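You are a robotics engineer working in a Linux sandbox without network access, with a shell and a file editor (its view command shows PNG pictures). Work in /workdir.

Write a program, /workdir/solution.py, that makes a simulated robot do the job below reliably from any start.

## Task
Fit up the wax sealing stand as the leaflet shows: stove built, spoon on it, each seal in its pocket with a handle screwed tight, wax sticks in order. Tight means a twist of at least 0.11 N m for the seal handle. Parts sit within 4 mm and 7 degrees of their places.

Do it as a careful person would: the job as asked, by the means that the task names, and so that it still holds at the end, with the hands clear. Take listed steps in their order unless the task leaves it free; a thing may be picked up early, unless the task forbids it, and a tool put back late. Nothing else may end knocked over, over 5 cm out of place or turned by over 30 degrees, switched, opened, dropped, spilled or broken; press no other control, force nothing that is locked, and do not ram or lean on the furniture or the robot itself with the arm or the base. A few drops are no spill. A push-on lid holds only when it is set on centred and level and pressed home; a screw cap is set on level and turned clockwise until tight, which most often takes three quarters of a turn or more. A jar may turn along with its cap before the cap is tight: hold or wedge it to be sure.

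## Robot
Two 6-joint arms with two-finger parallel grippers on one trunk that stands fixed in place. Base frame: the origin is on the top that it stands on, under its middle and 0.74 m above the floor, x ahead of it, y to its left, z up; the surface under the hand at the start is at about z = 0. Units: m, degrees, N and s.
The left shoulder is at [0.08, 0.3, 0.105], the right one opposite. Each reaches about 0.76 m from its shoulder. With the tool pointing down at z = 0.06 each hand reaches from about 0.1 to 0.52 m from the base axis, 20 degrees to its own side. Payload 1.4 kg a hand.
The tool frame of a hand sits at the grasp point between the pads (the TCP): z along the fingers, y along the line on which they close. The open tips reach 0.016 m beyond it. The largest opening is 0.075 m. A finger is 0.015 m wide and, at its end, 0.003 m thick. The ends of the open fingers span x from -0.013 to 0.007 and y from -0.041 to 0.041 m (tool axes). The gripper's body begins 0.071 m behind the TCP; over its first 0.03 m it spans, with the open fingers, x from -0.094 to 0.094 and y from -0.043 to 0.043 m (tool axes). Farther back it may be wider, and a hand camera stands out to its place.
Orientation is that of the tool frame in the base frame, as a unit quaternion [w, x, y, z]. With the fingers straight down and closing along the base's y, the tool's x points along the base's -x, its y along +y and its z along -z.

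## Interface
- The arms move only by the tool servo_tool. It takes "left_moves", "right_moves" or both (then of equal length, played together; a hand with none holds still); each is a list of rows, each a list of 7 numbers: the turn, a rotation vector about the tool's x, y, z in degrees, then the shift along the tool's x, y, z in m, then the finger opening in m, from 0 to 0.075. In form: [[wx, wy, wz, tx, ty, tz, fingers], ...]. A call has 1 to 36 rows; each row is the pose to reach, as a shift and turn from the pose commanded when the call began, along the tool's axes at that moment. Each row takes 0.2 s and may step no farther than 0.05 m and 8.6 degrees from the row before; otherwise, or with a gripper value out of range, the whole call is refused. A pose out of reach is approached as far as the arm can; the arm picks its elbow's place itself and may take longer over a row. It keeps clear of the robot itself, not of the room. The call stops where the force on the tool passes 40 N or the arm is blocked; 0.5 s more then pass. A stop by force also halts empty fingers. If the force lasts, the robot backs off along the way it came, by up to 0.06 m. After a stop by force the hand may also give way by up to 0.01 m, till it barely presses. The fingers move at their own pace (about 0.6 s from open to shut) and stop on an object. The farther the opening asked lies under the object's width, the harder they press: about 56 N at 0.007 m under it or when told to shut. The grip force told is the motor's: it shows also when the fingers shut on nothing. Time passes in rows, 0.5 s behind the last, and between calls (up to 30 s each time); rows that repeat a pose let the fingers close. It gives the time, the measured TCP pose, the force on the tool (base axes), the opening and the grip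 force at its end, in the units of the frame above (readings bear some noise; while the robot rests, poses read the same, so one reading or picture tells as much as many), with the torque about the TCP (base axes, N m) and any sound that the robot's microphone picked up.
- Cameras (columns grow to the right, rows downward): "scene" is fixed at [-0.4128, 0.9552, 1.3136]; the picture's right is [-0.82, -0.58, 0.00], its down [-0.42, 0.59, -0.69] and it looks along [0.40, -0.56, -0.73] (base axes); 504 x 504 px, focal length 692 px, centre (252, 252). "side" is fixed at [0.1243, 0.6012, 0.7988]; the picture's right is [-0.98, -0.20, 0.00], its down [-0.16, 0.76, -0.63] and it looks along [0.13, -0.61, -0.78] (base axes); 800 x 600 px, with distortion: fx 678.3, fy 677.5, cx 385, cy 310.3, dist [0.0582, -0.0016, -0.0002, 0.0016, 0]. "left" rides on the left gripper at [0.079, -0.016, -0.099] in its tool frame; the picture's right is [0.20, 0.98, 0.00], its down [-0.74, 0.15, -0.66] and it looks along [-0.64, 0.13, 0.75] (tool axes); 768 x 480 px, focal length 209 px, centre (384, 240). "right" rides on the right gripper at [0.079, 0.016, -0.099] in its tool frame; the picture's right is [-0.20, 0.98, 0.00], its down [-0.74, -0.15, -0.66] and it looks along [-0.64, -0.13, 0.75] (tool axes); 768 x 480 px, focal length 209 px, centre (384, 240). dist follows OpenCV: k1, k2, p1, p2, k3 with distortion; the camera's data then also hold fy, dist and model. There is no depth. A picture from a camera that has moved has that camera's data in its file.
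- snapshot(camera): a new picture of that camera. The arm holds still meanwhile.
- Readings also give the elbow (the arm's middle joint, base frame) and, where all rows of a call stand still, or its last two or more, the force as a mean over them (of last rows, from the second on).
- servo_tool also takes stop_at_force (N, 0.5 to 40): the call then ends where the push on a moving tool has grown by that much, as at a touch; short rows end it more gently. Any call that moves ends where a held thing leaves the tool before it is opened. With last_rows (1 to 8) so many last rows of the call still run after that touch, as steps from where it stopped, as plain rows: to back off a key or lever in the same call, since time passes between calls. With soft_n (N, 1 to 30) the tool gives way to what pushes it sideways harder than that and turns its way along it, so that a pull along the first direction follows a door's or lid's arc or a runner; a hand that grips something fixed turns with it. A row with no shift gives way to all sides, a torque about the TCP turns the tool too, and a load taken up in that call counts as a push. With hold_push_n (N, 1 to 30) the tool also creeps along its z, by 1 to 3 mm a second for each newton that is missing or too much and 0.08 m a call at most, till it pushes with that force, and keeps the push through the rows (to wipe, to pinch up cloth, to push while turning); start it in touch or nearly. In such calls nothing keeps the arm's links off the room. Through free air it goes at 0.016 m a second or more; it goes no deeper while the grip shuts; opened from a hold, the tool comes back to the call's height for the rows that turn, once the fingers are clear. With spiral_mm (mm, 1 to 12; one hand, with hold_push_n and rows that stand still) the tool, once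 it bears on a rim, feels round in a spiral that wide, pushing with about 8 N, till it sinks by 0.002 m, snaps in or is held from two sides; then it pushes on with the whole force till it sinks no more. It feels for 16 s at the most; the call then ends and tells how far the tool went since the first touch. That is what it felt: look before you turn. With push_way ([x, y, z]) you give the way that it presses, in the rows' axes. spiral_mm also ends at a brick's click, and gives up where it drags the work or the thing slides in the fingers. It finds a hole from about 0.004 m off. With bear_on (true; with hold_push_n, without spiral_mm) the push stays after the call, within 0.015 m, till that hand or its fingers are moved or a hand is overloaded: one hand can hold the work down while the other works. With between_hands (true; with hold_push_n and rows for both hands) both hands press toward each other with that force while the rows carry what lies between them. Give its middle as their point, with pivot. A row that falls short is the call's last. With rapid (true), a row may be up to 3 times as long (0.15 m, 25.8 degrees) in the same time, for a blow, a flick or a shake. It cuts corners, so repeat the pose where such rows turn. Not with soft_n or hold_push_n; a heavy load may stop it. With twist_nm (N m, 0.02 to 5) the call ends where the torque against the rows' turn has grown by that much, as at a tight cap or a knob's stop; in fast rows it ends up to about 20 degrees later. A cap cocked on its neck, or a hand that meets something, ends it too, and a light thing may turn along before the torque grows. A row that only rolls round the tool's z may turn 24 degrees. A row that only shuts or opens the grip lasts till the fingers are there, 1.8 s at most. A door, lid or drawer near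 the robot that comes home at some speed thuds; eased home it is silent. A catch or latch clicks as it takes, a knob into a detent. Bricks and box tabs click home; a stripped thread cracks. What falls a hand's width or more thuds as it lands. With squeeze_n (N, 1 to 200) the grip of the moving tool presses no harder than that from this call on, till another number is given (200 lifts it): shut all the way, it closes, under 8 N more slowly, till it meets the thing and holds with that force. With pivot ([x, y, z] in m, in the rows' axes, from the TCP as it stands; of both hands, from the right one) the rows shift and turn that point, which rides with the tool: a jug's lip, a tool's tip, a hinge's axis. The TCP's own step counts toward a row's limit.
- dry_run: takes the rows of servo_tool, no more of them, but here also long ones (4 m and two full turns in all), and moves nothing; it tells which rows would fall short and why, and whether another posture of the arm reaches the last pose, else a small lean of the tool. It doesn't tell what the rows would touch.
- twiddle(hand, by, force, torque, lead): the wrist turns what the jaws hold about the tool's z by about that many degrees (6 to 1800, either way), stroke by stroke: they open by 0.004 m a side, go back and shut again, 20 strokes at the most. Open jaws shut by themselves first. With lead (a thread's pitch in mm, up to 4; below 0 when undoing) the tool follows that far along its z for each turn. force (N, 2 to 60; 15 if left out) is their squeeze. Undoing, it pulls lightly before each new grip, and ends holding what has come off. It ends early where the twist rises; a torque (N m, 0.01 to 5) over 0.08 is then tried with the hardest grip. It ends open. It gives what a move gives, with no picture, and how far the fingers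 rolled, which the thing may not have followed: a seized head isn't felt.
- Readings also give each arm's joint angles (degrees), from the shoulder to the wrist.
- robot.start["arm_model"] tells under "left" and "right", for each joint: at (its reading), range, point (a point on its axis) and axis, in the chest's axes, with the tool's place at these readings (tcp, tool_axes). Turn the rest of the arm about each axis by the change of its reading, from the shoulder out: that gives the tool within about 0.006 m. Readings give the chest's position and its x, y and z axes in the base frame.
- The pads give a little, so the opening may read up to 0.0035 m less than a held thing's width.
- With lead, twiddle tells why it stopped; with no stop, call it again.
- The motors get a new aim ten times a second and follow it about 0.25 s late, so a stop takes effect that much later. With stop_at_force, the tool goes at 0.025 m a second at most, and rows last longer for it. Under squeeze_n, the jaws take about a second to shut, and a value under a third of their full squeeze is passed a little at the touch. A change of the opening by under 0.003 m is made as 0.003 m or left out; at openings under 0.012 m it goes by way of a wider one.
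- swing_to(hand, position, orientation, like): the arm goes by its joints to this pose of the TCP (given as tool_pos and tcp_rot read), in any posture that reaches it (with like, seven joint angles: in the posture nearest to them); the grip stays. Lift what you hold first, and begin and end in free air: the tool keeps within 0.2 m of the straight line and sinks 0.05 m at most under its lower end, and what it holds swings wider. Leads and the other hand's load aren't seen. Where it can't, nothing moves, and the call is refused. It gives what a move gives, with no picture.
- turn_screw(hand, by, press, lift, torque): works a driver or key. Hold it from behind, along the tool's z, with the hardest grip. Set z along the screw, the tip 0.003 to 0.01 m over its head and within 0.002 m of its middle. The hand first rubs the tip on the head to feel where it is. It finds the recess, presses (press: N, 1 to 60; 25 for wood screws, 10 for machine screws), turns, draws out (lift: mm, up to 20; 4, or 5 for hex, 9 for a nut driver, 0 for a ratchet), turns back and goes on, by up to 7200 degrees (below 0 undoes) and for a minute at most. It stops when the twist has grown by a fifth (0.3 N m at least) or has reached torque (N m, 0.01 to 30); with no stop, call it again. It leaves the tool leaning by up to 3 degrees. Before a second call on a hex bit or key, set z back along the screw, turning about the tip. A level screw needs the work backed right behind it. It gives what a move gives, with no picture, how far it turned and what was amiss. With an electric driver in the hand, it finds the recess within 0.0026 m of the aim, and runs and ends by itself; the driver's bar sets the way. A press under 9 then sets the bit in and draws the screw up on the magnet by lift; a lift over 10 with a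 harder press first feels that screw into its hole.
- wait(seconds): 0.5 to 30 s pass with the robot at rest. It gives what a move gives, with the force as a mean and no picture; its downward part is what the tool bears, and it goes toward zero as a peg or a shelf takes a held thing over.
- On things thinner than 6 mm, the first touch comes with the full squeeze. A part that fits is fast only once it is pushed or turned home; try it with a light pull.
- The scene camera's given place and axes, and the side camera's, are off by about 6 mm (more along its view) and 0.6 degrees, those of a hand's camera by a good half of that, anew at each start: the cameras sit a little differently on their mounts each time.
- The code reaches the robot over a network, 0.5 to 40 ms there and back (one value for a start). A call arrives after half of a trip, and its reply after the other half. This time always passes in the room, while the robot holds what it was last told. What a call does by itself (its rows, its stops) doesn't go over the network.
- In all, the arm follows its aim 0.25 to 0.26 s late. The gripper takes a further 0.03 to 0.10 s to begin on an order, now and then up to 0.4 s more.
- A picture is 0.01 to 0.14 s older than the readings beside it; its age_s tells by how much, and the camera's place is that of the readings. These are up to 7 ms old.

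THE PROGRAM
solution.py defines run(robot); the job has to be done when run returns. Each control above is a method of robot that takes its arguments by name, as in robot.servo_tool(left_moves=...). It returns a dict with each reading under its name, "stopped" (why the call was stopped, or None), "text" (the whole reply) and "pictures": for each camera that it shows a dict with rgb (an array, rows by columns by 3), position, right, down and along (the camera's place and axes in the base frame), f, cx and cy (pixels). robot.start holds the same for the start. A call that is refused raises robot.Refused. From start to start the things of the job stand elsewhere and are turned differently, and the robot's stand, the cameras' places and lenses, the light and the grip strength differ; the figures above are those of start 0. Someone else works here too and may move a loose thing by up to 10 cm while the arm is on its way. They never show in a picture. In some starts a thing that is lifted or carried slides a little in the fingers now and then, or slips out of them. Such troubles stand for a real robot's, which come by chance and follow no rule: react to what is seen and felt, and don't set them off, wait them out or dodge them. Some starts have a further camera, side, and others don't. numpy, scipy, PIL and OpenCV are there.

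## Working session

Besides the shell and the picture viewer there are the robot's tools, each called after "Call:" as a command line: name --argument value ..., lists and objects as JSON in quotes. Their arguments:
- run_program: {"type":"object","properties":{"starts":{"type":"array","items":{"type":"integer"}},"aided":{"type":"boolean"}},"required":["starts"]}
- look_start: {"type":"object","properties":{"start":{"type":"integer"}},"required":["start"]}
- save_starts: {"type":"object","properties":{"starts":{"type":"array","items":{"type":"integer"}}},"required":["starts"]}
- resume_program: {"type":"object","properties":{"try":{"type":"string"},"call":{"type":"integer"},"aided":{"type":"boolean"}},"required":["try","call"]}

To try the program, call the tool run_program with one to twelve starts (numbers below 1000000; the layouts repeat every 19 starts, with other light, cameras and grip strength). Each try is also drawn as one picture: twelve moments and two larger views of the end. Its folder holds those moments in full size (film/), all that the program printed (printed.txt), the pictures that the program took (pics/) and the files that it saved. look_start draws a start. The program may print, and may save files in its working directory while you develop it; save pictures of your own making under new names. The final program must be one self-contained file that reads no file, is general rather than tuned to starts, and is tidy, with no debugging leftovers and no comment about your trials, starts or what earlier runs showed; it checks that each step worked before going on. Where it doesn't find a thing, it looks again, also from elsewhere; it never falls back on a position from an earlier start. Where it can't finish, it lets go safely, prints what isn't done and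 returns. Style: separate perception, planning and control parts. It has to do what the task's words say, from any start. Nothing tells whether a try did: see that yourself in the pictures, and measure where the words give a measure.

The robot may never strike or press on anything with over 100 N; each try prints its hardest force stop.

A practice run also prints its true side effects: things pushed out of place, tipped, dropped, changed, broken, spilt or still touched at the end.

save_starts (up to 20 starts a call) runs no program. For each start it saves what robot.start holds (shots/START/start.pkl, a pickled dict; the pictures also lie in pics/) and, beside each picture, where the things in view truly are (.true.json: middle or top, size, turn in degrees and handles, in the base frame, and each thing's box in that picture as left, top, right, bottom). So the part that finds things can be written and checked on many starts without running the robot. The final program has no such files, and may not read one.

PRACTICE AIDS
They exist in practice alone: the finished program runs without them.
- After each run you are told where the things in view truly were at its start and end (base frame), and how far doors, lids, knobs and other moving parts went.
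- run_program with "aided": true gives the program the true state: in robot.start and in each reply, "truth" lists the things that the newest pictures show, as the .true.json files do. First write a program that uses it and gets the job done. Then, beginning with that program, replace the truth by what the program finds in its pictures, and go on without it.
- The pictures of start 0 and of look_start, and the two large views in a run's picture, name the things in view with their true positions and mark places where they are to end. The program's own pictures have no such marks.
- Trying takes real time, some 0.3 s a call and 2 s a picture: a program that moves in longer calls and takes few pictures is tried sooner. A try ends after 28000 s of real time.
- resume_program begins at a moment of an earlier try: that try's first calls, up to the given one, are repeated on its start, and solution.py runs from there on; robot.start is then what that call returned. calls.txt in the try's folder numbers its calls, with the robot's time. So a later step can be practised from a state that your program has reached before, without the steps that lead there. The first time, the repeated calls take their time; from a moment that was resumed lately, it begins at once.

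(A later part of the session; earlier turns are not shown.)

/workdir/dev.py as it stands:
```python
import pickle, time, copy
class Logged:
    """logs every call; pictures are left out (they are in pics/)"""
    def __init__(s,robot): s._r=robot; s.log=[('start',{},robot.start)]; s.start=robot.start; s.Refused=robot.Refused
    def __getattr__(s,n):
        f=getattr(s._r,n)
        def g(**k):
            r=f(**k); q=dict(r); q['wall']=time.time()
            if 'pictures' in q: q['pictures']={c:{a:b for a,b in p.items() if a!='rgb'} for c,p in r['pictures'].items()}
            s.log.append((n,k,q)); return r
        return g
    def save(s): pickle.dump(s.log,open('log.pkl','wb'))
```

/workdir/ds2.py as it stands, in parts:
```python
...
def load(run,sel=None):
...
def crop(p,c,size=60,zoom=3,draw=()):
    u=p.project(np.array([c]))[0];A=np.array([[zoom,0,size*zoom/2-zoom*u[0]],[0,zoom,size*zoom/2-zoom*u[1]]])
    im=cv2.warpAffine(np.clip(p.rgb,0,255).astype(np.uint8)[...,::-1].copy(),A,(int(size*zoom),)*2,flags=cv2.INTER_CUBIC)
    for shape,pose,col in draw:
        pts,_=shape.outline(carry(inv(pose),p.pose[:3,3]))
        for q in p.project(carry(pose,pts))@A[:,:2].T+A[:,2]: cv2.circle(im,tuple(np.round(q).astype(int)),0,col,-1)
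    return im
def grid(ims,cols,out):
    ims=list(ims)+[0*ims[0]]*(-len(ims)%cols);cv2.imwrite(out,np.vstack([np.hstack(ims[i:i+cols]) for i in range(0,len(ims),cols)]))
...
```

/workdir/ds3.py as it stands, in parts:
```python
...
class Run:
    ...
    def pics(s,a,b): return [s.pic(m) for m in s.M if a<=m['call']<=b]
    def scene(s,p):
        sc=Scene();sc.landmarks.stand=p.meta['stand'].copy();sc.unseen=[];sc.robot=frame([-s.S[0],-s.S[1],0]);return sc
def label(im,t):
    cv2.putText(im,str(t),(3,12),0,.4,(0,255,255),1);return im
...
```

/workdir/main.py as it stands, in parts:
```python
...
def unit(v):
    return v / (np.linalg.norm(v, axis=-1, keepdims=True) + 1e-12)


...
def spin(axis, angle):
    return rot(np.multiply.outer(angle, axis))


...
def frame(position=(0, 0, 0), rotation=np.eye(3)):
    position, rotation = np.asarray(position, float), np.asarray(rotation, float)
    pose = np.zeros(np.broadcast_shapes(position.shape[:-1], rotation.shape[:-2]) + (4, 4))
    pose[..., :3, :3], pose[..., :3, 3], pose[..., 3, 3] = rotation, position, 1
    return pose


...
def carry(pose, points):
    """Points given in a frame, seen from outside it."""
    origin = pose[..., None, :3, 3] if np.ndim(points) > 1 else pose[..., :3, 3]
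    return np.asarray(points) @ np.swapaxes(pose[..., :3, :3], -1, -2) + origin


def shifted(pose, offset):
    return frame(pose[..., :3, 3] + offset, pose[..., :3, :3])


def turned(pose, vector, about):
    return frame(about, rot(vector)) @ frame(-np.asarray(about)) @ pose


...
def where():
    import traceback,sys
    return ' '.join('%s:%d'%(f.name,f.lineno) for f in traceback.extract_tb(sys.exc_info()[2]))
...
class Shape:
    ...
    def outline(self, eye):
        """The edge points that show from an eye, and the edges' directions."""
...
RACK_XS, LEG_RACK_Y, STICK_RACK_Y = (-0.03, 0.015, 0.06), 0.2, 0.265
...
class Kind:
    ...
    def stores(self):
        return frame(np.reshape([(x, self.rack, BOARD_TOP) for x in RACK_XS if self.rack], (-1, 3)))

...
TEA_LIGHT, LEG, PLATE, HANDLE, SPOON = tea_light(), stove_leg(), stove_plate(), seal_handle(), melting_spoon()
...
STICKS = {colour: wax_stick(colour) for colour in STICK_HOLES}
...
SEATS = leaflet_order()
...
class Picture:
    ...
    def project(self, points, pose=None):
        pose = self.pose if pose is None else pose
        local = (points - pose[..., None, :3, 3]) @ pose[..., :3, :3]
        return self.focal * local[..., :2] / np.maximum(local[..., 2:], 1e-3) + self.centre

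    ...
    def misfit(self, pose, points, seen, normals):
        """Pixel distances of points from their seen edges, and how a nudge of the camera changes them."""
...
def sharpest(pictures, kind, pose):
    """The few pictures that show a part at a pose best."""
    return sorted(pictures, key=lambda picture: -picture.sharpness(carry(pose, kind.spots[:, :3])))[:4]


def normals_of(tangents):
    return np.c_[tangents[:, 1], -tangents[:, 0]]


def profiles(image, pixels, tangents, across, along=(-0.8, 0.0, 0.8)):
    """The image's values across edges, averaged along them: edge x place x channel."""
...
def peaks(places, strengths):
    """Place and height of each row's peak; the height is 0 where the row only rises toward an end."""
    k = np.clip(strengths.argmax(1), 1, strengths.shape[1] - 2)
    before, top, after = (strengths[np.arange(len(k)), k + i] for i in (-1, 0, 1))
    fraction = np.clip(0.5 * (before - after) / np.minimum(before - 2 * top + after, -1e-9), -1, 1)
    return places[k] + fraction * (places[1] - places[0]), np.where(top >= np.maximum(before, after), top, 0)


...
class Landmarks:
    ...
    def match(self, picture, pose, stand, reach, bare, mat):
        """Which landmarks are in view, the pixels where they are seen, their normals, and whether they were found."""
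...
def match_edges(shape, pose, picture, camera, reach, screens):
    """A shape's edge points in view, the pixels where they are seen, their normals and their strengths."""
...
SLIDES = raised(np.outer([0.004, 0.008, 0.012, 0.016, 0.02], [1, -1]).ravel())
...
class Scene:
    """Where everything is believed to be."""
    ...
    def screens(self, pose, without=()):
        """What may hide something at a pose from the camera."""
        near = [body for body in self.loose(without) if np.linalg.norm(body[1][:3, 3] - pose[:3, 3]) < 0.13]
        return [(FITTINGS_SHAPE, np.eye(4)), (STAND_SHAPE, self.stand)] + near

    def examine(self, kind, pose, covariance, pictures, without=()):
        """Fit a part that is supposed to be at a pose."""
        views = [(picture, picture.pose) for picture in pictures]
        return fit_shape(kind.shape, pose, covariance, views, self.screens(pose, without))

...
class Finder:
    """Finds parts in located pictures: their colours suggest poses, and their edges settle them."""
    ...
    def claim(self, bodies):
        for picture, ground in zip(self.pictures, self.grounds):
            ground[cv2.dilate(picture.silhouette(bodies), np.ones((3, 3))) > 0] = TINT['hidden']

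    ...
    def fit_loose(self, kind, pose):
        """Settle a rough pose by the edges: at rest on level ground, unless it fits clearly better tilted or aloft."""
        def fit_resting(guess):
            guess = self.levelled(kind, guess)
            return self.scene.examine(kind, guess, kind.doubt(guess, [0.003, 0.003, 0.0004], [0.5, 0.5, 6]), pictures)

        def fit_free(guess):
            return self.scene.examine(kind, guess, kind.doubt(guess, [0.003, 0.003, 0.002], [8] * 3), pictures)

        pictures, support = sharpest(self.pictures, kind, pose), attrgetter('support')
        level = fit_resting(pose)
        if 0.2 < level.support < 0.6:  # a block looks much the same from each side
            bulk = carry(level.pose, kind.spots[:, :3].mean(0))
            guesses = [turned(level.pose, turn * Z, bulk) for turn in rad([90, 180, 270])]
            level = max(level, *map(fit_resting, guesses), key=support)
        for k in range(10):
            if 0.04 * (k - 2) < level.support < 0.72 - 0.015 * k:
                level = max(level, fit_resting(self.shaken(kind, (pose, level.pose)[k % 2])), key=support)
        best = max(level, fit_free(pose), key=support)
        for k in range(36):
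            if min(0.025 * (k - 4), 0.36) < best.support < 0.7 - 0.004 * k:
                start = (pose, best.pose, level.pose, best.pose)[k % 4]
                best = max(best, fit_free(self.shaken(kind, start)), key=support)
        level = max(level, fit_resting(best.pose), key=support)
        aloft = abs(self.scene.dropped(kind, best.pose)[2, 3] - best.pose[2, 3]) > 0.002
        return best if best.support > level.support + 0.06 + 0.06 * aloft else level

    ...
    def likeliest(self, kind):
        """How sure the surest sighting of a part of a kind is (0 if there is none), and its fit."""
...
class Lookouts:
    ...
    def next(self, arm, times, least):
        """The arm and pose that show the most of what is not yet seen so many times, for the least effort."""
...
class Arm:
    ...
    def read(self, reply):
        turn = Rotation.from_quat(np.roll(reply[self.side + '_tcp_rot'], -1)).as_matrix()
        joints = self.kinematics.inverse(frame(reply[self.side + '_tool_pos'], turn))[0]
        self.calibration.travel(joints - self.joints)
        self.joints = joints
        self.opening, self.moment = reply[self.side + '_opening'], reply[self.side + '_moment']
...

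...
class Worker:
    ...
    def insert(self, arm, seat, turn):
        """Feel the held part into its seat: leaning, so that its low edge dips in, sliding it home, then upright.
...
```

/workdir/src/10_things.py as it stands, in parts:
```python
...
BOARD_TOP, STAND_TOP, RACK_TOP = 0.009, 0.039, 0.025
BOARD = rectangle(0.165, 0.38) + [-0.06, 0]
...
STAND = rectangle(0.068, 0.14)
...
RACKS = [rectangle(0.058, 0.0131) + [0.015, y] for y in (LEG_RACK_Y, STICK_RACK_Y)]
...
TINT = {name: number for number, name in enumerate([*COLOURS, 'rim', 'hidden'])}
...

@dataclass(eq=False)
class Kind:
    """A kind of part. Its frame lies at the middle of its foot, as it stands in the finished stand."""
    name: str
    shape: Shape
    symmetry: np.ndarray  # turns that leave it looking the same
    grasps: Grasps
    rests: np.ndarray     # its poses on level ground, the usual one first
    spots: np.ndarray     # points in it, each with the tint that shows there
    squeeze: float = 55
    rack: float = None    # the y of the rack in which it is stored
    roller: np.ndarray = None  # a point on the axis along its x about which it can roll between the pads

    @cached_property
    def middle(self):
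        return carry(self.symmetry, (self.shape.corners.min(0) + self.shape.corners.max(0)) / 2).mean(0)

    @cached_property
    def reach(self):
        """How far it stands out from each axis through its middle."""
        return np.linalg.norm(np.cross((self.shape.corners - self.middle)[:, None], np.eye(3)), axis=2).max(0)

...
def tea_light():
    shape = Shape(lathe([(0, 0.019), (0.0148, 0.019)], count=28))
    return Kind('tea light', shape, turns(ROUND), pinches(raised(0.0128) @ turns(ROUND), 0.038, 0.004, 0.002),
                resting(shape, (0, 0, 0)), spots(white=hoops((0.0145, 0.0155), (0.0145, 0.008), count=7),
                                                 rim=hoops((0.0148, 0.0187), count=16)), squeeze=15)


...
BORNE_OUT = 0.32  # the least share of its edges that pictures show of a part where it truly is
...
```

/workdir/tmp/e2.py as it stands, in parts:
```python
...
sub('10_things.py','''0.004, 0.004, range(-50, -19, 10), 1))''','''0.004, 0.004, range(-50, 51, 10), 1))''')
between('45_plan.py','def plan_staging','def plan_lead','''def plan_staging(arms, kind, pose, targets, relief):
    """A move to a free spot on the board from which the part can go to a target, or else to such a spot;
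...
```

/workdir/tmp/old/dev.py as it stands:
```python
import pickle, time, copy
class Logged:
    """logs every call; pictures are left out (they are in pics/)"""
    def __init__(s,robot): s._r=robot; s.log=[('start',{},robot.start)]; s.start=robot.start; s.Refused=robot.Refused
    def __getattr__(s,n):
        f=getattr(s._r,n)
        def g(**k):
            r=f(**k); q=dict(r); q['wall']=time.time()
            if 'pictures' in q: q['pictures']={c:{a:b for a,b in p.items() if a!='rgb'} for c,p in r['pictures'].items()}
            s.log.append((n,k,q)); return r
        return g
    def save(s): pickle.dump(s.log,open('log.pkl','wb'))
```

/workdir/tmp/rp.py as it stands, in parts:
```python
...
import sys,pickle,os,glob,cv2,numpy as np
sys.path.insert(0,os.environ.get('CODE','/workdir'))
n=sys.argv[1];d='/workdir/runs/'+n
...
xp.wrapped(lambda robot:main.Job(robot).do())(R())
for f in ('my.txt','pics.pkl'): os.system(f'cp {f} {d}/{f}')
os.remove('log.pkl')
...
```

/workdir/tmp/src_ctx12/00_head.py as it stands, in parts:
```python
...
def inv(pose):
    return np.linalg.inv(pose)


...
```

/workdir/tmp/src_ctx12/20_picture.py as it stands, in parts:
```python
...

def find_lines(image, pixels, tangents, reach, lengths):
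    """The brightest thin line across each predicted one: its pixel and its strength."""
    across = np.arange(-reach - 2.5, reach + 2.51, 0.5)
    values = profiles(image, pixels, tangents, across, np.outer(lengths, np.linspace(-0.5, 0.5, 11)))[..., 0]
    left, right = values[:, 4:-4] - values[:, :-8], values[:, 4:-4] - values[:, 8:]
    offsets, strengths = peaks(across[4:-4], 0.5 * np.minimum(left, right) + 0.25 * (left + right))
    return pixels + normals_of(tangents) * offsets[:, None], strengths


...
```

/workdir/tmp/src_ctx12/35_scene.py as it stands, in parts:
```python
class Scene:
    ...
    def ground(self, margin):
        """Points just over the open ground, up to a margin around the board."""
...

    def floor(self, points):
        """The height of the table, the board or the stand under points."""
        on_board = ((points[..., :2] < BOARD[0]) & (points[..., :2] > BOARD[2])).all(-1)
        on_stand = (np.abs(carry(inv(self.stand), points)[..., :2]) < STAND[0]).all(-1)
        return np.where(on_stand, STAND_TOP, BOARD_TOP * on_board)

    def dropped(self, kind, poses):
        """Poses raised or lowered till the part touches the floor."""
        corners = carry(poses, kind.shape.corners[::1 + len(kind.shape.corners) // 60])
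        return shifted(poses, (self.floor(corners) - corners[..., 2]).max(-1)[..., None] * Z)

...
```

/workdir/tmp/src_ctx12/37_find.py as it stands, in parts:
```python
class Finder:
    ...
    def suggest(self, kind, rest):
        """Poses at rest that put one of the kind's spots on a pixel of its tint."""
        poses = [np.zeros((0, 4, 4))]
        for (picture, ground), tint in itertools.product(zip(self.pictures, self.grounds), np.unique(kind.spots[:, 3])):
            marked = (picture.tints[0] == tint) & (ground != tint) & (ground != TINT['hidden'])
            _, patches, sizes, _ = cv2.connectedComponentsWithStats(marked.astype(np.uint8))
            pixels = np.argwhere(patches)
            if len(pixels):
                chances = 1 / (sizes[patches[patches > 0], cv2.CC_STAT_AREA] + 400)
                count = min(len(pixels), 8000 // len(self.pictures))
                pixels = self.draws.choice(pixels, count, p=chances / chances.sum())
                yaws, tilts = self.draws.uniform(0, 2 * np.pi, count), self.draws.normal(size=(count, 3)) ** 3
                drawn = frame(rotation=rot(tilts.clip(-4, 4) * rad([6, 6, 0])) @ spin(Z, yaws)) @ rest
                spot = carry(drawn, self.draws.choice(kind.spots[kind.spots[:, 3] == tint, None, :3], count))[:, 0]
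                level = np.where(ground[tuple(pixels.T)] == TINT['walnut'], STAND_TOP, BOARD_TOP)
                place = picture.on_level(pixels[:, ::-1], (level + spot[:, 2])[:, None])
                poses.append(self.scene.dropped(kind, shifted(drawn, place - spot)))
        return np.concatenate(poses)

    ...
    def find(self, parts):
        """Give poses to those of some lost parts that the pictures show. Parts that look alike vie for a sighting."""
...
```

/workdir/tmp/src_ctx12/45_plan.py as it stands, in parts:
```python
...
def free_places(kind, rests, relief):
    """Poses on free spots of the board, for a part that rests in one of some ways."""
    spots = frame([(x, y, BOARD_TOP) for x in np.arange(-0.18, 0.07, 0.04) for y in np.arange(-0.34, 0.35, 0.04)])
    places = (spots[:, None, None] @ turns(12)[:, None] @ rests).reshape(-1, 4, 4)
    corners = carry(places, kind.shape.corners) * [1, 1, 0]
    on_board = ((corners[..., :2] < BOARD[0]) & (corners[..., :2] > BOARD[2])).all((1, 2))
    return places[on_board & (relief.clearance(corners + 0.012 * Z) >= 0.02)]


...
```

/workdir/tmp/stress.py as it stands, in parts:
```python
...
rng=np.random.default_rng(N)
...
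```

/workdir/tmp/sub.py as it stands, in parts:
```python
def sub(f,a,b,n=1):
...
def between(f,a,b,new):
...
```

```bash
cd /workdir && cat > tmp/rp_edge.py <<'EOF'
import sys,os; sys.path.insert(0,os.environ.get('CODE','/workdir'))
import main,numpy as np,pickle
from main import *
f0=main.find_steps
def variant(w):
    def find_steps(image,pixels,tangents,reach,relative=True):
        across=np.arange(-reach-1,reach+1.01,.5);values=profiles(image,pixels,tangents,across)
        d=values[:,2:]-values[:,:-2];steps=np.linalg.norm(d,axis=2);ch=np.linalg.norm(d-(1-w)*d.mean(2,keepdims=True),axis=2)
        offsets,top=peaks(across[1:-1],ch);s=steps[np.arange(len(ch)),ch.argmax(1)]*(top>0)/(values.mean((1,2))+15)
        return pixels+normals_of(tangents)*offsets[:,None],s
    return find_steps
OUT=[];t0=Scene.track;rng=np.random.default_rng(0)
def track(s,part,pics):
    k,pose=part.kind,s.pose(part);P=sharpest(pics,k,pose);row=[];a=rng.uniform(0,7);F=shifted(pose,rng.uniform(.008,.03)*np.array([np.cos(a),np.sin(a),0]))
    for f in (f0,variant(.5),variant(.3)):
        main.find_steps=f
        x=s.examine(k,pose,part.doubt,P,[part]);y=s.examine(k,F,part.doubt,P,[part]);row.append((x.support,y.support,x.count,*carry(x.pose,k.middle)))
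    main.find_steps=f0;OUT.append((k.name,bool(part.seat),row));pickle.dump(OUT,open('/workdir/tmp/edge_%s.pkl'%sys.argv[1],'wb'))
    return t0(s,part,pics)
Scene.track=track
exec(open('/workdir/tmp/rp.py').read().replace("for f in ('my.txt','pics.pkl'): os.system(f'cp {f} {d}/{f}')",''))
EOF
mkdir -p tmp/c12 && cat tmp/src_ctx12/[0-9]*.py > tmp/c12/main.py && cp xp.py dev.py tmp/c12/ && export CODE=/workdir/tmp/c12 && time (for n in 2001 2004; do ./py tmp/rp_edge.py 024_start$n; done & for n in 2007 2010; do ./py tmp/rp_edge.py 024_start$n; done; wait)
```

```text
Trouble: the seal handle is not where it was.
The stand is fitted up.
024_start2007 replayed 679 679
Trouble: the tea light is not where it was.
Trouble: the seal handle is not where it was.
The stand is fitted up.
024_start2001 replayed 723 723
Trouble: stopped in row 6 (right hand): the held thing left the tool; the commanded pose is now the measured one.
The stand is fitted up.
024_start2004 replayed 708 708
Trouble: the tea light is not where it was.
The stand is fitted up.
024_start2010 replayed 749 749
real	2m52.995s
user	5m34.301s
sys	0m3.733s
```

```bash
cd /workdir && ./py - <<'EOF'
import numpy as np,collections,pickle,glob
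np.set_printoptions(suppress=True,precision=2,linewidth=200)
D=collections.defaultdict(list)
for f in glob.glob('/workdir/tmp/edge_*.pkl'):
    for k,s,r in pickle.load(open(f,'rb')):
        if r[0][2]>=20 and r[0][0]>.3: D[('stick' if 'stick' in k else k,s)].append(r)
for k,v in sorted(D.items()):
    v=np.array(v);print(k,len(v),'mean',v[:,:,0].mean(0),'min',v[:,:,0].min(0),'false mean',v[:,:,1].mean(0),'max',v[:,:,1].max(0),'shift',np.linalg.norm(v[:,1:,3:]-v[:,:1,3:],axis=2).mean(0)*1e3)
EOF
```

```text
('hexagon seal', False) 13 mean [0.7  0.71 0.72] min [0.64 0.66 0.65] false mean [0.09 0.08 0.08] max [0.15 0.14 0.14] shift [0.03 0.04]
('hexagon seal', True) 4 mean [0.67 0.68 0.69] min [0.65 0.66 0.68] false mean [0.13 0.12 0.12] max [0.16 0.15 0.16] shift [0.02 0.03]
('melting spoon', False) 17 mean [0.67 0.69 0.68] min [0.54 0.55 0.54] false mean [0.14 0.14 0.14] max [0.36 0.37 0.37] shift [0.03 0.05]
('melting spoon', True) 8 mean [0.68 0.69 0.69] min [0.62 0.62 0.62] false mean [0.14 0.13 0.12] max [0.17 0.16 0.16] shift [0.04 0.06]
('oval seal', False) 13 mean [0.77 0.77 0.76] min [0.73 0.72 0.71] false mean [0.06 0.05 0.05] max [0.13 0.13 0.13] shift [0.03 0.05]
('oval seal', True) 4 mean [0.73 0.73 0.74] min [0.71 0.71 0.72] false mean [0.11 0.11 0.1 ] max [0.14 0.14 0.14] shift [0.01 0.02]
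('seal handle', False) 53 mean [0.65 0.69 0.72] min [0.55 0.57 0.59] false mean [0.07 0.07 0.06] max [0.15 0.16 0.14] shift [0.08 0.12]
('seal handle', True) 36 mean [0.6  0.62 0.63] min [0.45 0.49 0.5 ] false mean [0.12 0.11 0.11] max [0.3  0.31 0.31] shift [0.11 0.2 ]
('square seal', False) 16 mean [0.75 0.75 0.75] min [0.57 0.58 0.59] false mean [0.14 0.14 0.14] max [0.3  0.31 0.32] shift [0.02 0.03]
('square seal', True) 4 mean [0.73 0.74 0.74] min [0.72 0.73 0.72] false mean [0.14 0.12 0.13] max [0.14 0.15 0.14] shift [0.02 0.02]
('stick', False) 39 mean [0.61 0.65 0.68] min [0.45 0.54 0.59] false mean [0.15 0.16 0.15] max [0.43 0.42 0.42] shift [0.03 0.04]
('stick', True) 24 mean [0.63 0.65 0.66] min [0.4  0.38 0.42] false mean [0.11 0.11 0.11] max [0.28 0.3  0.32] shift [0.08 0.16]
('stove leg', False) 43 mean [0.6  0.62 0.62] min [0.45 0.5  0.5 ] false mean [0.15 0.15 0.15] max [0.49 0.49 0.49] shift [0.02 0.04]
('stove leg', True) 12 mean [0.58 0.6  0.61] min [0.48 0.51 0.53] false mean [0.12 0.12 0.12] max [0.25 0.27 0.28] shift [0.03 0.06]
('stove plate', False) 18 mean [0.86 0.86 0.86] min [0.75 0.76 0.76] false mean [0.11 0.11 0.11] max [0.21 0.21 0.2 ] shift [0.   0.01]
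('stove plate', True) 4 mean [0.68 0.69 0.69] min [0.64 0.64 0.64] false mean [0.12 0.12 0.12] max [0.16 0.17 0.16] shift [0.01 0.02]
('tea light', False) 14 mean [0.47 0.49 0.49] min [0.34 0.34 0.35] false mean [0.06 0.06 0.06] max [0.14 0.14 0.13] shift [0.02 0.06]
('tea light', True) 4 mean [0.68 0.68 0.68] min [0.65 0.65 0.65] false mean [0.09 0.09 0.09] max [0.22 0.22 0.22] shift [0.   0.02]
```

```bash
cd /workdir && for d in runs/02[2346]_*; do echo -n "$(basename $d): "; grep -E "^      tea light|^    track tea light|^  seated|TROUBLE the tea" $d/my.txt | sed '/seated/,$d' | awk '{ if($1=="track") printf "t%s ", $NF; else if ($1=="TROUBLE") printf "LOST "; else printf "[%s,%s] ", $(NF-2),$(NF-1)}' | cut -c1-200; echo; done | grep -v '^$'
```

```text
022_start32: [0.62,0.82] t0.48 t0.49 t0.55 t0.67 
022_start35: [0.58,0.70] [0.28,-0.02] [0.29,-0.01] [0.17,0.01] t0.03 LOST [0.71,0.78] t0.52 t0.54 t0.54 t0.72 
022_start36: [0.62,0.65] t0.64 t0.67 t0.68 t0.74 
022_start38: [0.62,0.75] t0.49 t0.48 t0.49 t0.72 
022_start39: [0.63,0.74] t0.46 t0.49 t0.51 t0.71 
022_start41: [0.57,0.51] [0.30,0.06] [0.31,0.05] [0.16,-0.05] t0.57 t0.61 t0.64 t0.77 
022_start43: [0.67,0.33] [0.26,-0.14] [0.32,0.05] t0.46 t0.50 t0.51 t0.75 
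022_start46: [0.68,0.76] t0.52 t0.52 t0.56 t0.81 
023_start1011: [0.55,0.48] [0.12,-0.03] [0.16,-0.16] t0.58 t0.60 t0.61 t0.61 t0.61 t0.70 
023_start1012: [0.58,0.33] [0.30,-0.12] [0.23,0.07] [0.15,-0.14] t0.37 t0.43 t0.47 [0.60,0.84] [0.60,0.84] [0.60,0.84] [0.19,0.08] t0.48 t0.48 t0.45 t0.74 
023_start1013: [0.70,0.82] t0.58 t0.57 t0.60 t0.65 
023_start1014: [0.44,0.23] [0.15,0.04] [0.14,-0.04] [0.15,-0.18] [0.25,0.46] [0.26,0.09] [0.23,0.10] [0.12,-0.23] [0.14,-0.10] [0.15,-0.08] [0.11,-0.01] [0.18,-0.23] [0.17,-0.26] [0.17,-0.05] [0.10,-0.47] [0.21,0.17
023_start38: [0.61,0.76] t0.48 t0.52 t0.57 t0.75 
023_start39: [0.61,0.73] t0.47 t0.51 t0.55 t0.76 
023_start40: [0.56,0.88] t0.42 t0.45 t0.49 LOST [0.59,0.80] t0.49 t0.50 t0.53 t0.69 
023_start43: [0.56,0.37] [0.35,0.00] t0.45 t0.45 t0.47 t0.80 
024_start2000: [0.66,0.44] [0.18,0.10] [0.67,0.41] [0.31,0.09] t0.43 t0.46 t0.48 t0.75 
024_start2001: [0.65,0.86] t0.00 LOST [0.58,0.78] t0.34 t0.38 t0.41 t0.71 
024_start2002: [0.57,0.77] t0.47 t0.50 t0.54 t0.70 
024_start2003: [0.81,0.71] t0.43 t0.48 t0.52 t0.70 
024_start2004: [0.56,0.43] [0.26,0.05] [0.17,0.10] [0.25,-0.03] t0.45 t0.50 t0.54 t0.56 t0.56 t0.67 
024_start2005: [0.68,0.64] t0.43 t0.48 t0.49 t0.63 
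024_start2006: [0.58,0.81] t0.45 t0.47 t0.49 t0.79 
024_start2007: [0.70,0.75] t0.34 t0.39 t0.41 t0.69 
024_start2008: [0.61,0.83] t0.00 LOST [0.45,0.67] [0.33,0.02] [0.12,0.10] [0.04,-0.25] t0.44 t0.47 t0.56 t0.68 
024_start2009: [0.66,0.42] [0.19,0.00] [0.27,-0.13] [0.25,0.02] t0.57 t0.60 t0.61 t0.73 
024_start2010: [0.74,0.62] t0.00 LOST [0.60,0.79] t0.57 t0.59 t0.59 t0.65 
024_start2011: [0.67,0.67] t0.50 t0.52 t0.56 t0.71 
026_start3000: [0.70,0.64] t0.71 t0.70 t0.70 [0.62,0.75] t0.57 t0.61 t0.64 t0.71 
026_start3001: [0.67,0.66] t0.63 t0.67 t0.67 [0.67,0.86] t0.63 t0.64 t0.67 t0.72 
026_start3002: [0.63,0.77] t0.58 t0.57 t0.58 [0.58,0.80] t0.59 t0.66 t0.66 t0.66 
026_start3003: [0.58,0.81] t0.00 LOST [0.62,0.77] t0.41 t0.46 t0.50 t0.56 [0.65,0.83] t0.72 t0.71 t0.69 t0.79 
026_start3004: [0.51,0.82] [0.28,0.05] t0.51 t0.51 t0.54 t0.56 [0.70,0.81] t0.55 t0.58 t0.58 t0.74 
026_start3005: [0.56,0.40] [0.29,-0.08] [0.18,0.23] [0.11,-0.06] t0.61 t0.63 t0.67 [0.69,0.82] t0.59 t0.66 t0.68 t0.68 t0.68 t0.62 
026_start3006: [0.50,0.52] [0.49,0.47] [0.21,-0.10] t0.50 t0.50 t0.52 [0.54,0.81] [0.53,0.84] [0.43,0.18] t0.54 t0.53 t0.55 t0.69 
026_start3007: [0.62,0.47] [0.42,0.04] [0.23,0.14] [0.31,0.16] t0.52 t0.54 t0.59 [0.73,0.82] t0.52 t0.54 t0.58 t0.71 
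```

```bash
cd /workdir && cat > tmp/rp_tea.py <<'EOF'
import sys,os; sys.path.insert(0,os.environ.get('CODE','/workdir'))
import main,numpy as np,pickle
from main import *
OUT=[];t0=Scene.track
def track(s,part,pics):
    k,pose=part.kind,s.pose(part)
    if k is TEA_LIGHT:
        P=sharpest(pics,k,pose);x=s.examine(k,pose,part.doubt,P,[part]);OUT.append((x.pose,x.support,part.doubt,P,s.screens(pose,[part]),bool(part.seat)))
        pickle.dump(OUT,open('/workdir/tmp/tea_%s.pkl'%sys.argv[1],'wb'))
        if part.seat: os._exit(0)
    return t0(s,part,pics)
Scene.track=track
exec(open('/workdir/tmp/rp.py').read())
EOF
export CODE=/workdir/tmp/c12; (for n in 2001 2004 2000 2003; do ./py tmp/rp_tea.py 024_start$n; done & for n in 2007 2010 2005 2009; do ./py tmp/rp_tea.py 024_start$n; done; wait) > /dev/null; cat > tmp/tea.py <<'EOF'
import sys; sys.path.insert(0,'/workdir')
from ds3 import *
ims=[]
for f in sorted(glob.glob('/workdir/tmp/tea_*.pkl')):
    O=[o for o in pickle.load(open(f,'rb')) if o[1]>.1];pose,s,d,P,scr,seat=O[0];p=P[0]
    c=carry(pose,TEA_LIGHT.middle);size=90;zoom=3.6
    im=crop(p,c,size,zoom);u=p.project(np.array([c]))[0]
    pts,seen,nor,st=match_edges(TEA_LIGHT.shape,pose,p,p.pose,1.5,scr);e=p.misfit(p.pose,carry(pose,pts),seen,nor)[0]
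    b=np.clip(st/.1-.4,0,1)*np.exp(-(e/.9)**2)
    for q,w in zip((p.project(carry(pose,pts))-u)*zoom+size*zoom/2,b): cv2.circle(im,tuple(q.round().astype(int)),1,(0,255*w,255*(1-w)),-1)
    ims.append(label(im,'%s %.2f'%(f[-8:-4],s)))
grid(ims,4,'/workdir/tmp/v.png')
EOF
./py tmp/tea.py
```

```text
(no output)
```

View /workdir/tmp/v.png

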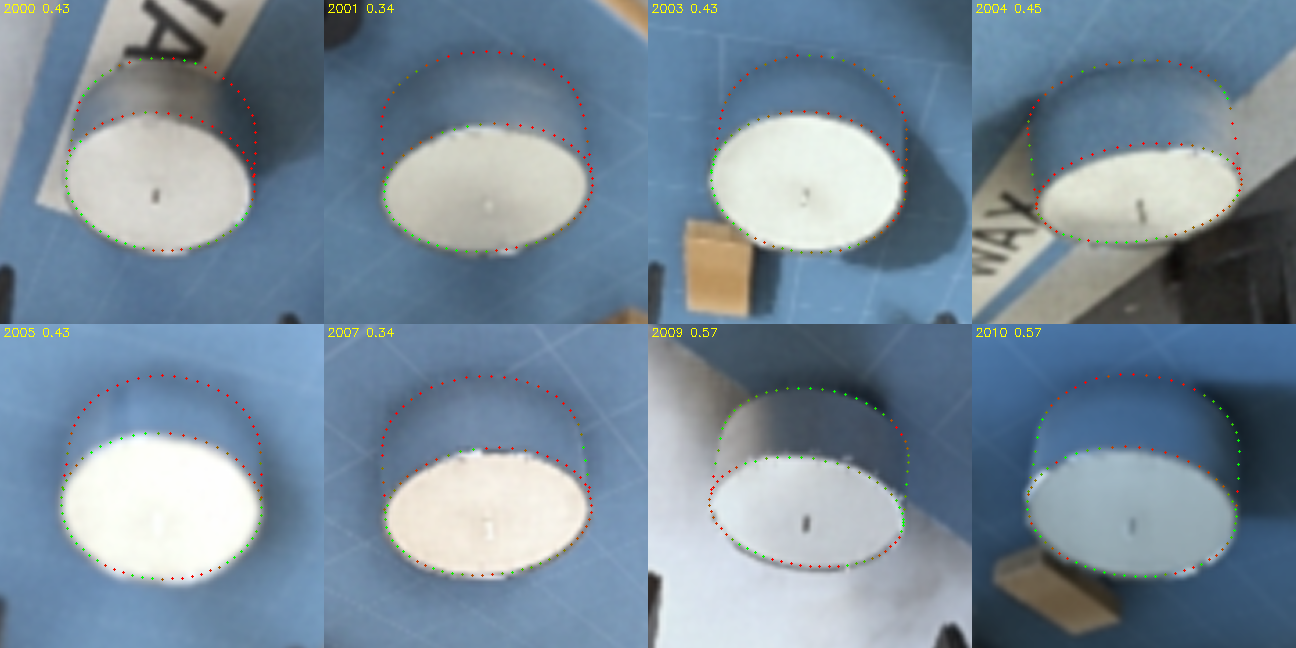

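```bash
cd /workdir && ./py - <<'EOF'
import numpy as np,collections,glob,re
D=collections.defaultdict(list);W=collections.defaultdict(list);F=collections.defaultdict(list)
for f in sorted(glob.glob('/workdir/runs/02[2346]_*/my.txt')):
    k=None;first=False
    for l in open(f):
        m=re.match(r'(?: staging )?(tea light|stove leg|stove plate|\w+ seal|seal handle|melting spoon|\w+ wax stick) (left|right)',l)
        if m: k='stick' if 'stick' in m[1] else m[1]
        m=re.match(r'   in hand .* \| \S+ \S+ \S+ (\d+) (\S+) (\S+) (\S+) ',l)
        if m: D[k].append(float(m[3]))
        m=re.match(r'   WITNESS (\d) .* \| \S+ \S+ \S+ (\d+) (\S+) (\S+)',l)
        if m: W[k].append(float(m[4]))
B=[0,.2,.25,.3,.35,.4,.5,.6,.7,1];print(B)
for k,v in D.items(): print(k,np.histogram(v,B)[0],'witness',np.histogram(W[k],B)[0])
EOF
grep -n "find_steps" src/*.py; grep -n "BORNE_OUT" src/*.py
```

```text
[0, 0.2, 0.25, 0.3, 0.35, 0.4, 0.5, 0.6, 0.7, 1]
tea light [ 0  1  1  2  4 14 40 68 55] witness [0 0 0 0 0 4 6 2 0]
stove leg [ 11   9   9  19  21  62 107 149 165] witness [ 0  0  0  0  1  3 11 14 10]
stove plate [  0   0   0   0   0   0  15  60 103] witness [0 0 0 0 0 0 0 1 1]
square seal [ 0  0  0  0  1  7 22 62 94] witness [0 0 0 0 0 0 1 0 0]
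hexagon seal [ 0  0  0  0  0  7 36 84 57] witness [0 0 0 0 0 0 0 0 0]
oval seal [  0   0   0   0   0   2   4  46 127] witness [0 0 0 0 0 0 1 0 0]
seal handle [  1   8   9   5  12  72 180 225 105] witness [ 0  0  0  0  2 21 39  9  0]
melting spoon [ 0  0  1  1  3  6 35 59 87] witness [ 0  0  0  0  0  6 15  0  0]
stick [  4   0   5   2   6  48 165 321  48] witness [ 0  0  0  0  0  0  6 28  8]
src/20_picture.py:143:def find_steps(image, pixels, tangents, reach, relative=True):
src/20_picture.py:183:        seen, strengths = find_steps(mean, pixels, tangents, reach)
src/20_picture.py:246:            seen[chosen], strengths = find_steps(picture.rgb, pixels[chosen], tangents[chosen], reach)
src/20_picture.py:250:            seen[chosen], strengths = find_steps(picture.blueness, pixels[chosen], tangents[chosen], reach, False)
src/30_fit.py:12:    seen, strengths = find_steps(picture.rgb, pixels[shown], tangents[shown], reach)
src/10_things.py:313:BORNE_OUT = 0.32  # the least share of its edges that pictures show of a part where it truly is
src/10_things.py:326:    borne_out: float = BORNE_OUT  # higher where a part that is stuck askew looks much as if it sat right
src/35_scene.py:83:            if fit.support < (seat.borne_out if seat else BORNE_OUT) or seat and not self.accept(part, seat):
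src/37_find.py:174:            if fit.support > BORNE_OUT + 0.02 and colour > 0.25:
```

```bash
cd /workdir && cat > tmp/e.py <<'EOF'
from sub import *
between('20_picture.py','def find_steps','def find_lines','''def find_steps(image, pixels, tangents, reach, relative=True, grey=1.0):
    """The plainest colour step across each predicted edge: its pixel and its strength. In choosing it, a change of
    brightness counts by the share grey; a low one passes over highlights and shadows."""
    across = np.arange(-reach - 1, reach + 1.01, 0.5)
    values = profiles(image, pixels, tangents, across)
    steps = values[:, 2:] - values[:, :-2]
    plainness = np.linalg.norm(steps - (1 - grey) * steps.mean(2, keepdims=True), axis=2)
    offsets, heights = peaks(across[1:-1], plainness)
    strengths = np.linalg.norm(steps[np.arange(len(steps)), plainness.argmax(1)], axis=1) * (heights > 0)
    return pixels + normals_of(tangents) * offsets[:, None], strengths / (values.mean((1, 2)) + 15 if relative else 1)


''')
sub('30_fit.py','tangents[shown], reach)','tangents[shown], reach, grey=0.3)')
sub('10_things.py','''BORNE_OUT = 0.32  # the least share of its edges that pictures show of a part where it truly is


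''','')
sub('10_things.py','''@dataclass(eq=False)
class Kind:''','''BORNE_OUT = 0.32  # the least share of its edges that pictures show of a part where it truly is


@dataclass(eq=False)
class Kind:''')
sub('10_things.py','''can roll between the pads
''','''can roll between the pads
    borne_out: float = BORNE_OUT  # lower where it mirrors the ground that it lies on
''')
sub('10_things.py','count=16)), squeeze=15)','count=16)), squeeze=15, borne_out=0.22)')
sub('35_scene.py','(seat.borne_out if seat else BORNE_OUT)','(seat or kind).borne_out')
between('35_scene.py','    def floor','    def dropped','''    def floor(self, points):
        """The height of the table, the board, a rack or the stand under points."""
        on_racks = over(RACKS[0], points) | over(RACKS[1], points)
        on_stand = over(STAND, carry(inv(self.stand), points))
        return np.select([on_stand, on_racks, over(BOARD, points)], [STAND_TOP, RACK_TOP, BOARD_TOP])

''')
sub('45_plan.py',"""    on_board = ((corners[..., :2] < BOARD[0]) & (corners[..., :2] > BOARD[2])).all((1, 2))
    return places[on_board & (""","""    return places[over(BOARD, corners).all(1) & (""")
sub('37_find.py',"level = np.where(ground[tuple(pixels.T)] == TINT['walnut'], STAND_TOP, BOARD_TOP)","level = np.maximum(self.TOPS[ground[tuple(pixels.T)]], BOARD_TOP)")
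EOF
cd tmp && ../py e.py; cd ..; grep -n "def rectangle" -B3 -A12 src/00_head.py
```

```text
126-    return np.c_[a * np.cos(t), (b or a) * np.sin(t)]
127-
128-
129:def rectangle(a, b=None):
130-    return np.array([[1, 1], [-1, 1], [-1, -1], [1, -1]]) * [a, b or a]
131-
132-
133-def at_height(corners, z):
134-    return np.c_[corners, np.full(len(corners), z)]
135-
136-
137-def along_edges(corners, step, closed=True, margin=0.0):
138-    """Points on a polyline's edges, about a step apart, and the directions there."""
139-    corners = np.asarray(corners, float)
140-    points, directions = [], []
141-    for a, b in zip(corners, np.roll(corners, -1, 0) if closed else corners[1:]):
```

```bash
cd /workdir && cat > tmp/e.py <<'EOF'
from sub import *
sub('00_head.py','''def at_height(''','''def over(outline, points):
    """Which points lie over a rectangle that is square to the axes."""
    return ((points[..., :2] < outline[0]) & (points[..., :2] > outline[2])).all(-1)


def at_height(''')
sub('35_scene.py','''        on_racks = over(RACKS[0], points) | over(RACKS[1], points)
''','''        beside_holes = np.abs(points[..., :1] - RACK_XS).min(-1) > 0.009
        on_racks = (over(RACKS[0], points) | over(RACKS[1], points)) & beside_holes
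''')
sub('37_find.py','''        level = max(level, fit_resting(best.pose), key=support)
''','''        if kind.rack and best.support < 0.7:  # a rod looks much the same either way round
            across = unit(np.cross(best.pose[:3, 2], X + Z))
            best = max(best, fit_free(turned(best.pose, np.pi * across, carry(best.pose, kind.middle))), key=support)
        level = max(level, fit_resting(best.pose), key=support)
''')
EOF
cd tmp && ../py e.py; cd ..; ./build.sh; cat > tmp/lean2.py <<'EOF'
import sys,os; sys.path.insert(0,os.environ.get('CODE','/workdir'))
import main
sys.path.insert(0,'/workdir')
from ds3 import *
main.log=lambda *a:0
R=Run('026_start3003')
def go(K,sets,c,seated):
  for a,b in sets:
    P=[p for p in R.pics(a,b) if p.located]
    sc=R.scene(P[0])
    for s in [SEATS[i] for i in seated]:
        q=next(p for p in sc.parts if p.kind is s.kind and not p.seat);q.pose,q.seat=s.pose,s
    part=next(p for p in sc.parts if p.kind is K and not p.seat)
    others=[p for p in sc.parts if p.kind is K and not p.seat and p is not part]
    F=Finder(sc,P)
    if K is LEG and len(seated)<3: F.claim([(LEG.shape,s) for s in LEG.stores[1:]]);K2=K
    sure,f=F.likeliest(K)
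    print(K.name,a,b,len(P),'%.2f'%sure,f and ((carry(f.pose,K.middle)*1e3).round(),f.pose[:3,2].round(2).tolist(),'%.2f'%f.support),flush=True)
go(LEG,[(196,203),(205,216),(218,231),(233,243),(245,254),(256,268),(270,282),(284,296)],None,[0,1,2])
go(STICKS['red'],[(486,499),(501,515),(551,563)],None,[0,1,2])
EOF
(CODE=/workdir/tmp/c12 ./py tmp/lean2.py > tmp/g1.txt & CODE=/workdir ./py tmp/lean2.py > tmp/g2.txt; wait); cat tmp/g1.txt; echo; cat tmp/g2.txt
```

```text
stove leg 196 203 4 0.00 None
stove leg 205 216 6 0.00 None
stove leg 218 231 6 0.35 (array([55., 89., 51.]), [0.64, -0.67, -0.36], '0.52')
stove leg 233 243 5 0.26 (array([-70., 191.,  13.]), [0.99, 0.13, -0.0], '0.44')
stove leg 245 254 5 0.21 (array([-52., 194.,  13.]), [0.99, 0.14, -0.0], '0.36')
stove leg 256 268 6 0.21 (array([ -96., -162.,   30.]), [0.21, 0.78, 0.59], '0.34')
stove leg 270 282 6 0.17 (array([-54., 193.,  27.]), [0.87, 0.22, 0.44], '0.41')
stove leg 284 296 6 0.23 (array([  97., -197.,   10.]), [0.9, 0.38, -0.23], '0.35')
red wax stick 486 499 6 0.45 (array([  3., 207.,  29.]), [0.01, -1.0, -0.03], '0.57')
red wax stick 501 515 7 0.71 (array([  1., 191.,  30.]), [0.02, 1.0, -0.01], '0.84')
red wax stick 551 563 6 0.51 (array([ -0., 191.,  32.]), [-0.07, -1.0, -0.03], '0.65')

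stove leg 196 203 4 0.19 (array([ 49., 111.,  43.]), [-0.93, 0.38, -0.0], '0.34')
stove leg 205 216 6 0.32 (array([-53., 195.,  25.]), [0.91, 0.25, 0.33], '0.54')
stove leg 218 231 6 0.35 (array([52., 94., 53.]), [0.63, -0.7, -0.35], '0.52')
stove leg 233 243 5 0.27 (array([ -51., -163.,   38.]), [-0.31, 0.82, 0.48], '0.41')
stove leg 245 254 5 0.21 (array([55., 77., 38.]), [-0.37, 0.71, 0.6], '0.39')
stove leg 256 268 6 0.30 (array([ -55., -156.,   33.]), [-0.1, -0.81, -0.58], '0.45')
stove leg 270 282 6 0.31 (array([-59., 195.,  21.]), [-0.92, -0.23, -0.33], '0.57')
stove leg 284 296 6 0.32 (array([-60., 194.,  22.]), [-0.91, -0.22, -0.34], '0.53')
red wax stick 486 499 6 0.47 (array([  2., 207.,  30.]), [0.03, 1.0, -0.01], '0.69')
red wax stick 501 515 7 0.54 (array([  1., 206.,  30.]), [-0.02, -1.0, -0.0], '0.65')
red wax stick 551 563 6 0.52 (array([ -2., 189.,  32.]), [-0.06, -1.0, -0.07], '0.71')
```

```bash
cd /workdir && cat > tmp/e.py <<'EOF'
from sub import *
between('37_find.py','        if kind.rack and best.support < 0.7:','        level = max(level, fit_resting(best.pose)','''        if kind.rack and 0.3 < best.support < 0.75:  # only its ends tell how far along a rod lies, and which way round
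            reverse = best.pose @ frame(2 * kind.middle, spin(X, np.pi))
            best = max(best, *map(fit_free, [*best.pose @ SLIDES, reverse, *reverse @ SLIDES]), key=support)
''')
sub('/workdir/tmp/lean2.py','''    F=Finder(sc,P)
''','''    for q,(a_,b_) in zip(sc.parts,INIT):
        if q.kind not in (K,LEG,TEA_LIGHT) and a_ is not None and (K is LEG or q.kind.rack or q.kind in (SPOON,PLATE)): q.pose=a_
    F=Finder(sc,P)
''')
sub('/workdir/tmp/lean2.py','''def go(''','''try: INIT=pickle.load(open('/workdir/tmp/init3003.pkl','rb'))
except Exception:
    P=[p for p in R.pics(0,41) if p.located][1:];sc=R.scene(P[-1]);Finder(sc,P).find(sc.parts);INIT=[(p.pose,p.doubt) for p in sc.parts];pickle.dump(INIT,open('/workdir/tmp/init3003.pkl','wb'))
def go(''')
EOF
cd tmp && ../py e.py; cd ..; ./build.sh; time (CODE=/workdir/tmp/c12 ./py tmp/lean2.py > tmp/g1.txt & CODE=/workdir ./py tmp/lean2.py > tmp/g2.txt; wait); cat tmp/g1.txt; echo; cat tmp/g2.txt
```

```text
stove leg 196 203 4 0.17 (array([ 10., 124.,  72.]), [-0.42, 0.15, 0.89], '0.36')
stove leg 205 216 6 0.24 (array([ 39., 130.,  55.]), [0.65, 0.27, -0.71], '0.41')
stove leg 218 231 6 0.14 (array([-50., 195.,  13.]), [0.96, 0.27, -0.0], '0.35')
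stove leg 233 243 5 0.29 (array([-56., 203.,  44.]), [-0.35, 0.22, 0.91], '0.47')
stove leg 245 254 5 0.21 (array([-52., 194.,  13.]), [0.99, 0.14, -0.0], '0.35')
stove leg 256 268 6 0.34 (array([-60., 195.,  22.]), [-0.91, -0.24, -0.33], '0.50')
stove leg 270 282 6 0.25 (array([ 50., 103.,  55.]), [0.74, -0.49, -0.46], '0.47')
stove leg 284 296 6 0.21 (array([-53., 196.,  25.]), [0.91, 0.23, 0.36], '0.38')
red wax stick 486 499 6 0.41 (array([  3., 212.,  28.]), [-0.05, -1.0, 0.04], '0.60')
red wax stick 501 515 7 0.71 (array([  1., 191.,  30.]), [0.02, 1.0, -0.01], '0.84')
red wax stick 551 563 6 0.45 (array([ -1., 192.,  28.]), [-0.04, -0.98, 0.21], '0.57')

stove leg 196 203 4 0.32 (array([-61., 194.,  22.]), [-0.9, -0.23, -0.37], '0.54')
stove leg 205 216 6 0.30 (array([-61., 193.,  23.]), [-0.9, -0.2, -0.38], '0.54')
stove leg 218 231 6 0.35 (array([47., 96., 55.]), [0.62, -0.71, -0.34], '0.52')
stove leg 233 243 5 0.28 (array([-61., 194.,  13.]), [0.99, 0.12, 0.0], '0.44')
stove leg 245 254 5 0.17 (array([-61., 195.,  13.]), [-0.97, -0.26, -0.0], '0.39')
stove leg 256 268 6 0.39 (array([-60., 195.,  22.]), [-0.91, -0.23, -0.34], '0.58')
stove leg 270 282 6 0.31 (array([-59., 195.,  21.]), [-0.91, -0.23, -0.34], '0.63')
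stove leg 284 296 6 0.34 (array([-61., 194.,  22.]), [-0.91, -0.23, -0.36], '0.54')
red wax stick 486 499 6 0.74 (array([  1., 191.,  30.]), [0.02, 1.0, 0.0], '0.89')
red wax stick 501 515 7 0.73 (array([  1., 191.,  30.]), [0.02, 1.0, 0.0], '0.85')
red wax stick 551 563 6 0.56 (array([ -0., 190.,  33.]), [-0.06, -1.0, -0.01], '0.70')
real	1m34.877s
user	3m4.655s
sys	0m0.932s
```

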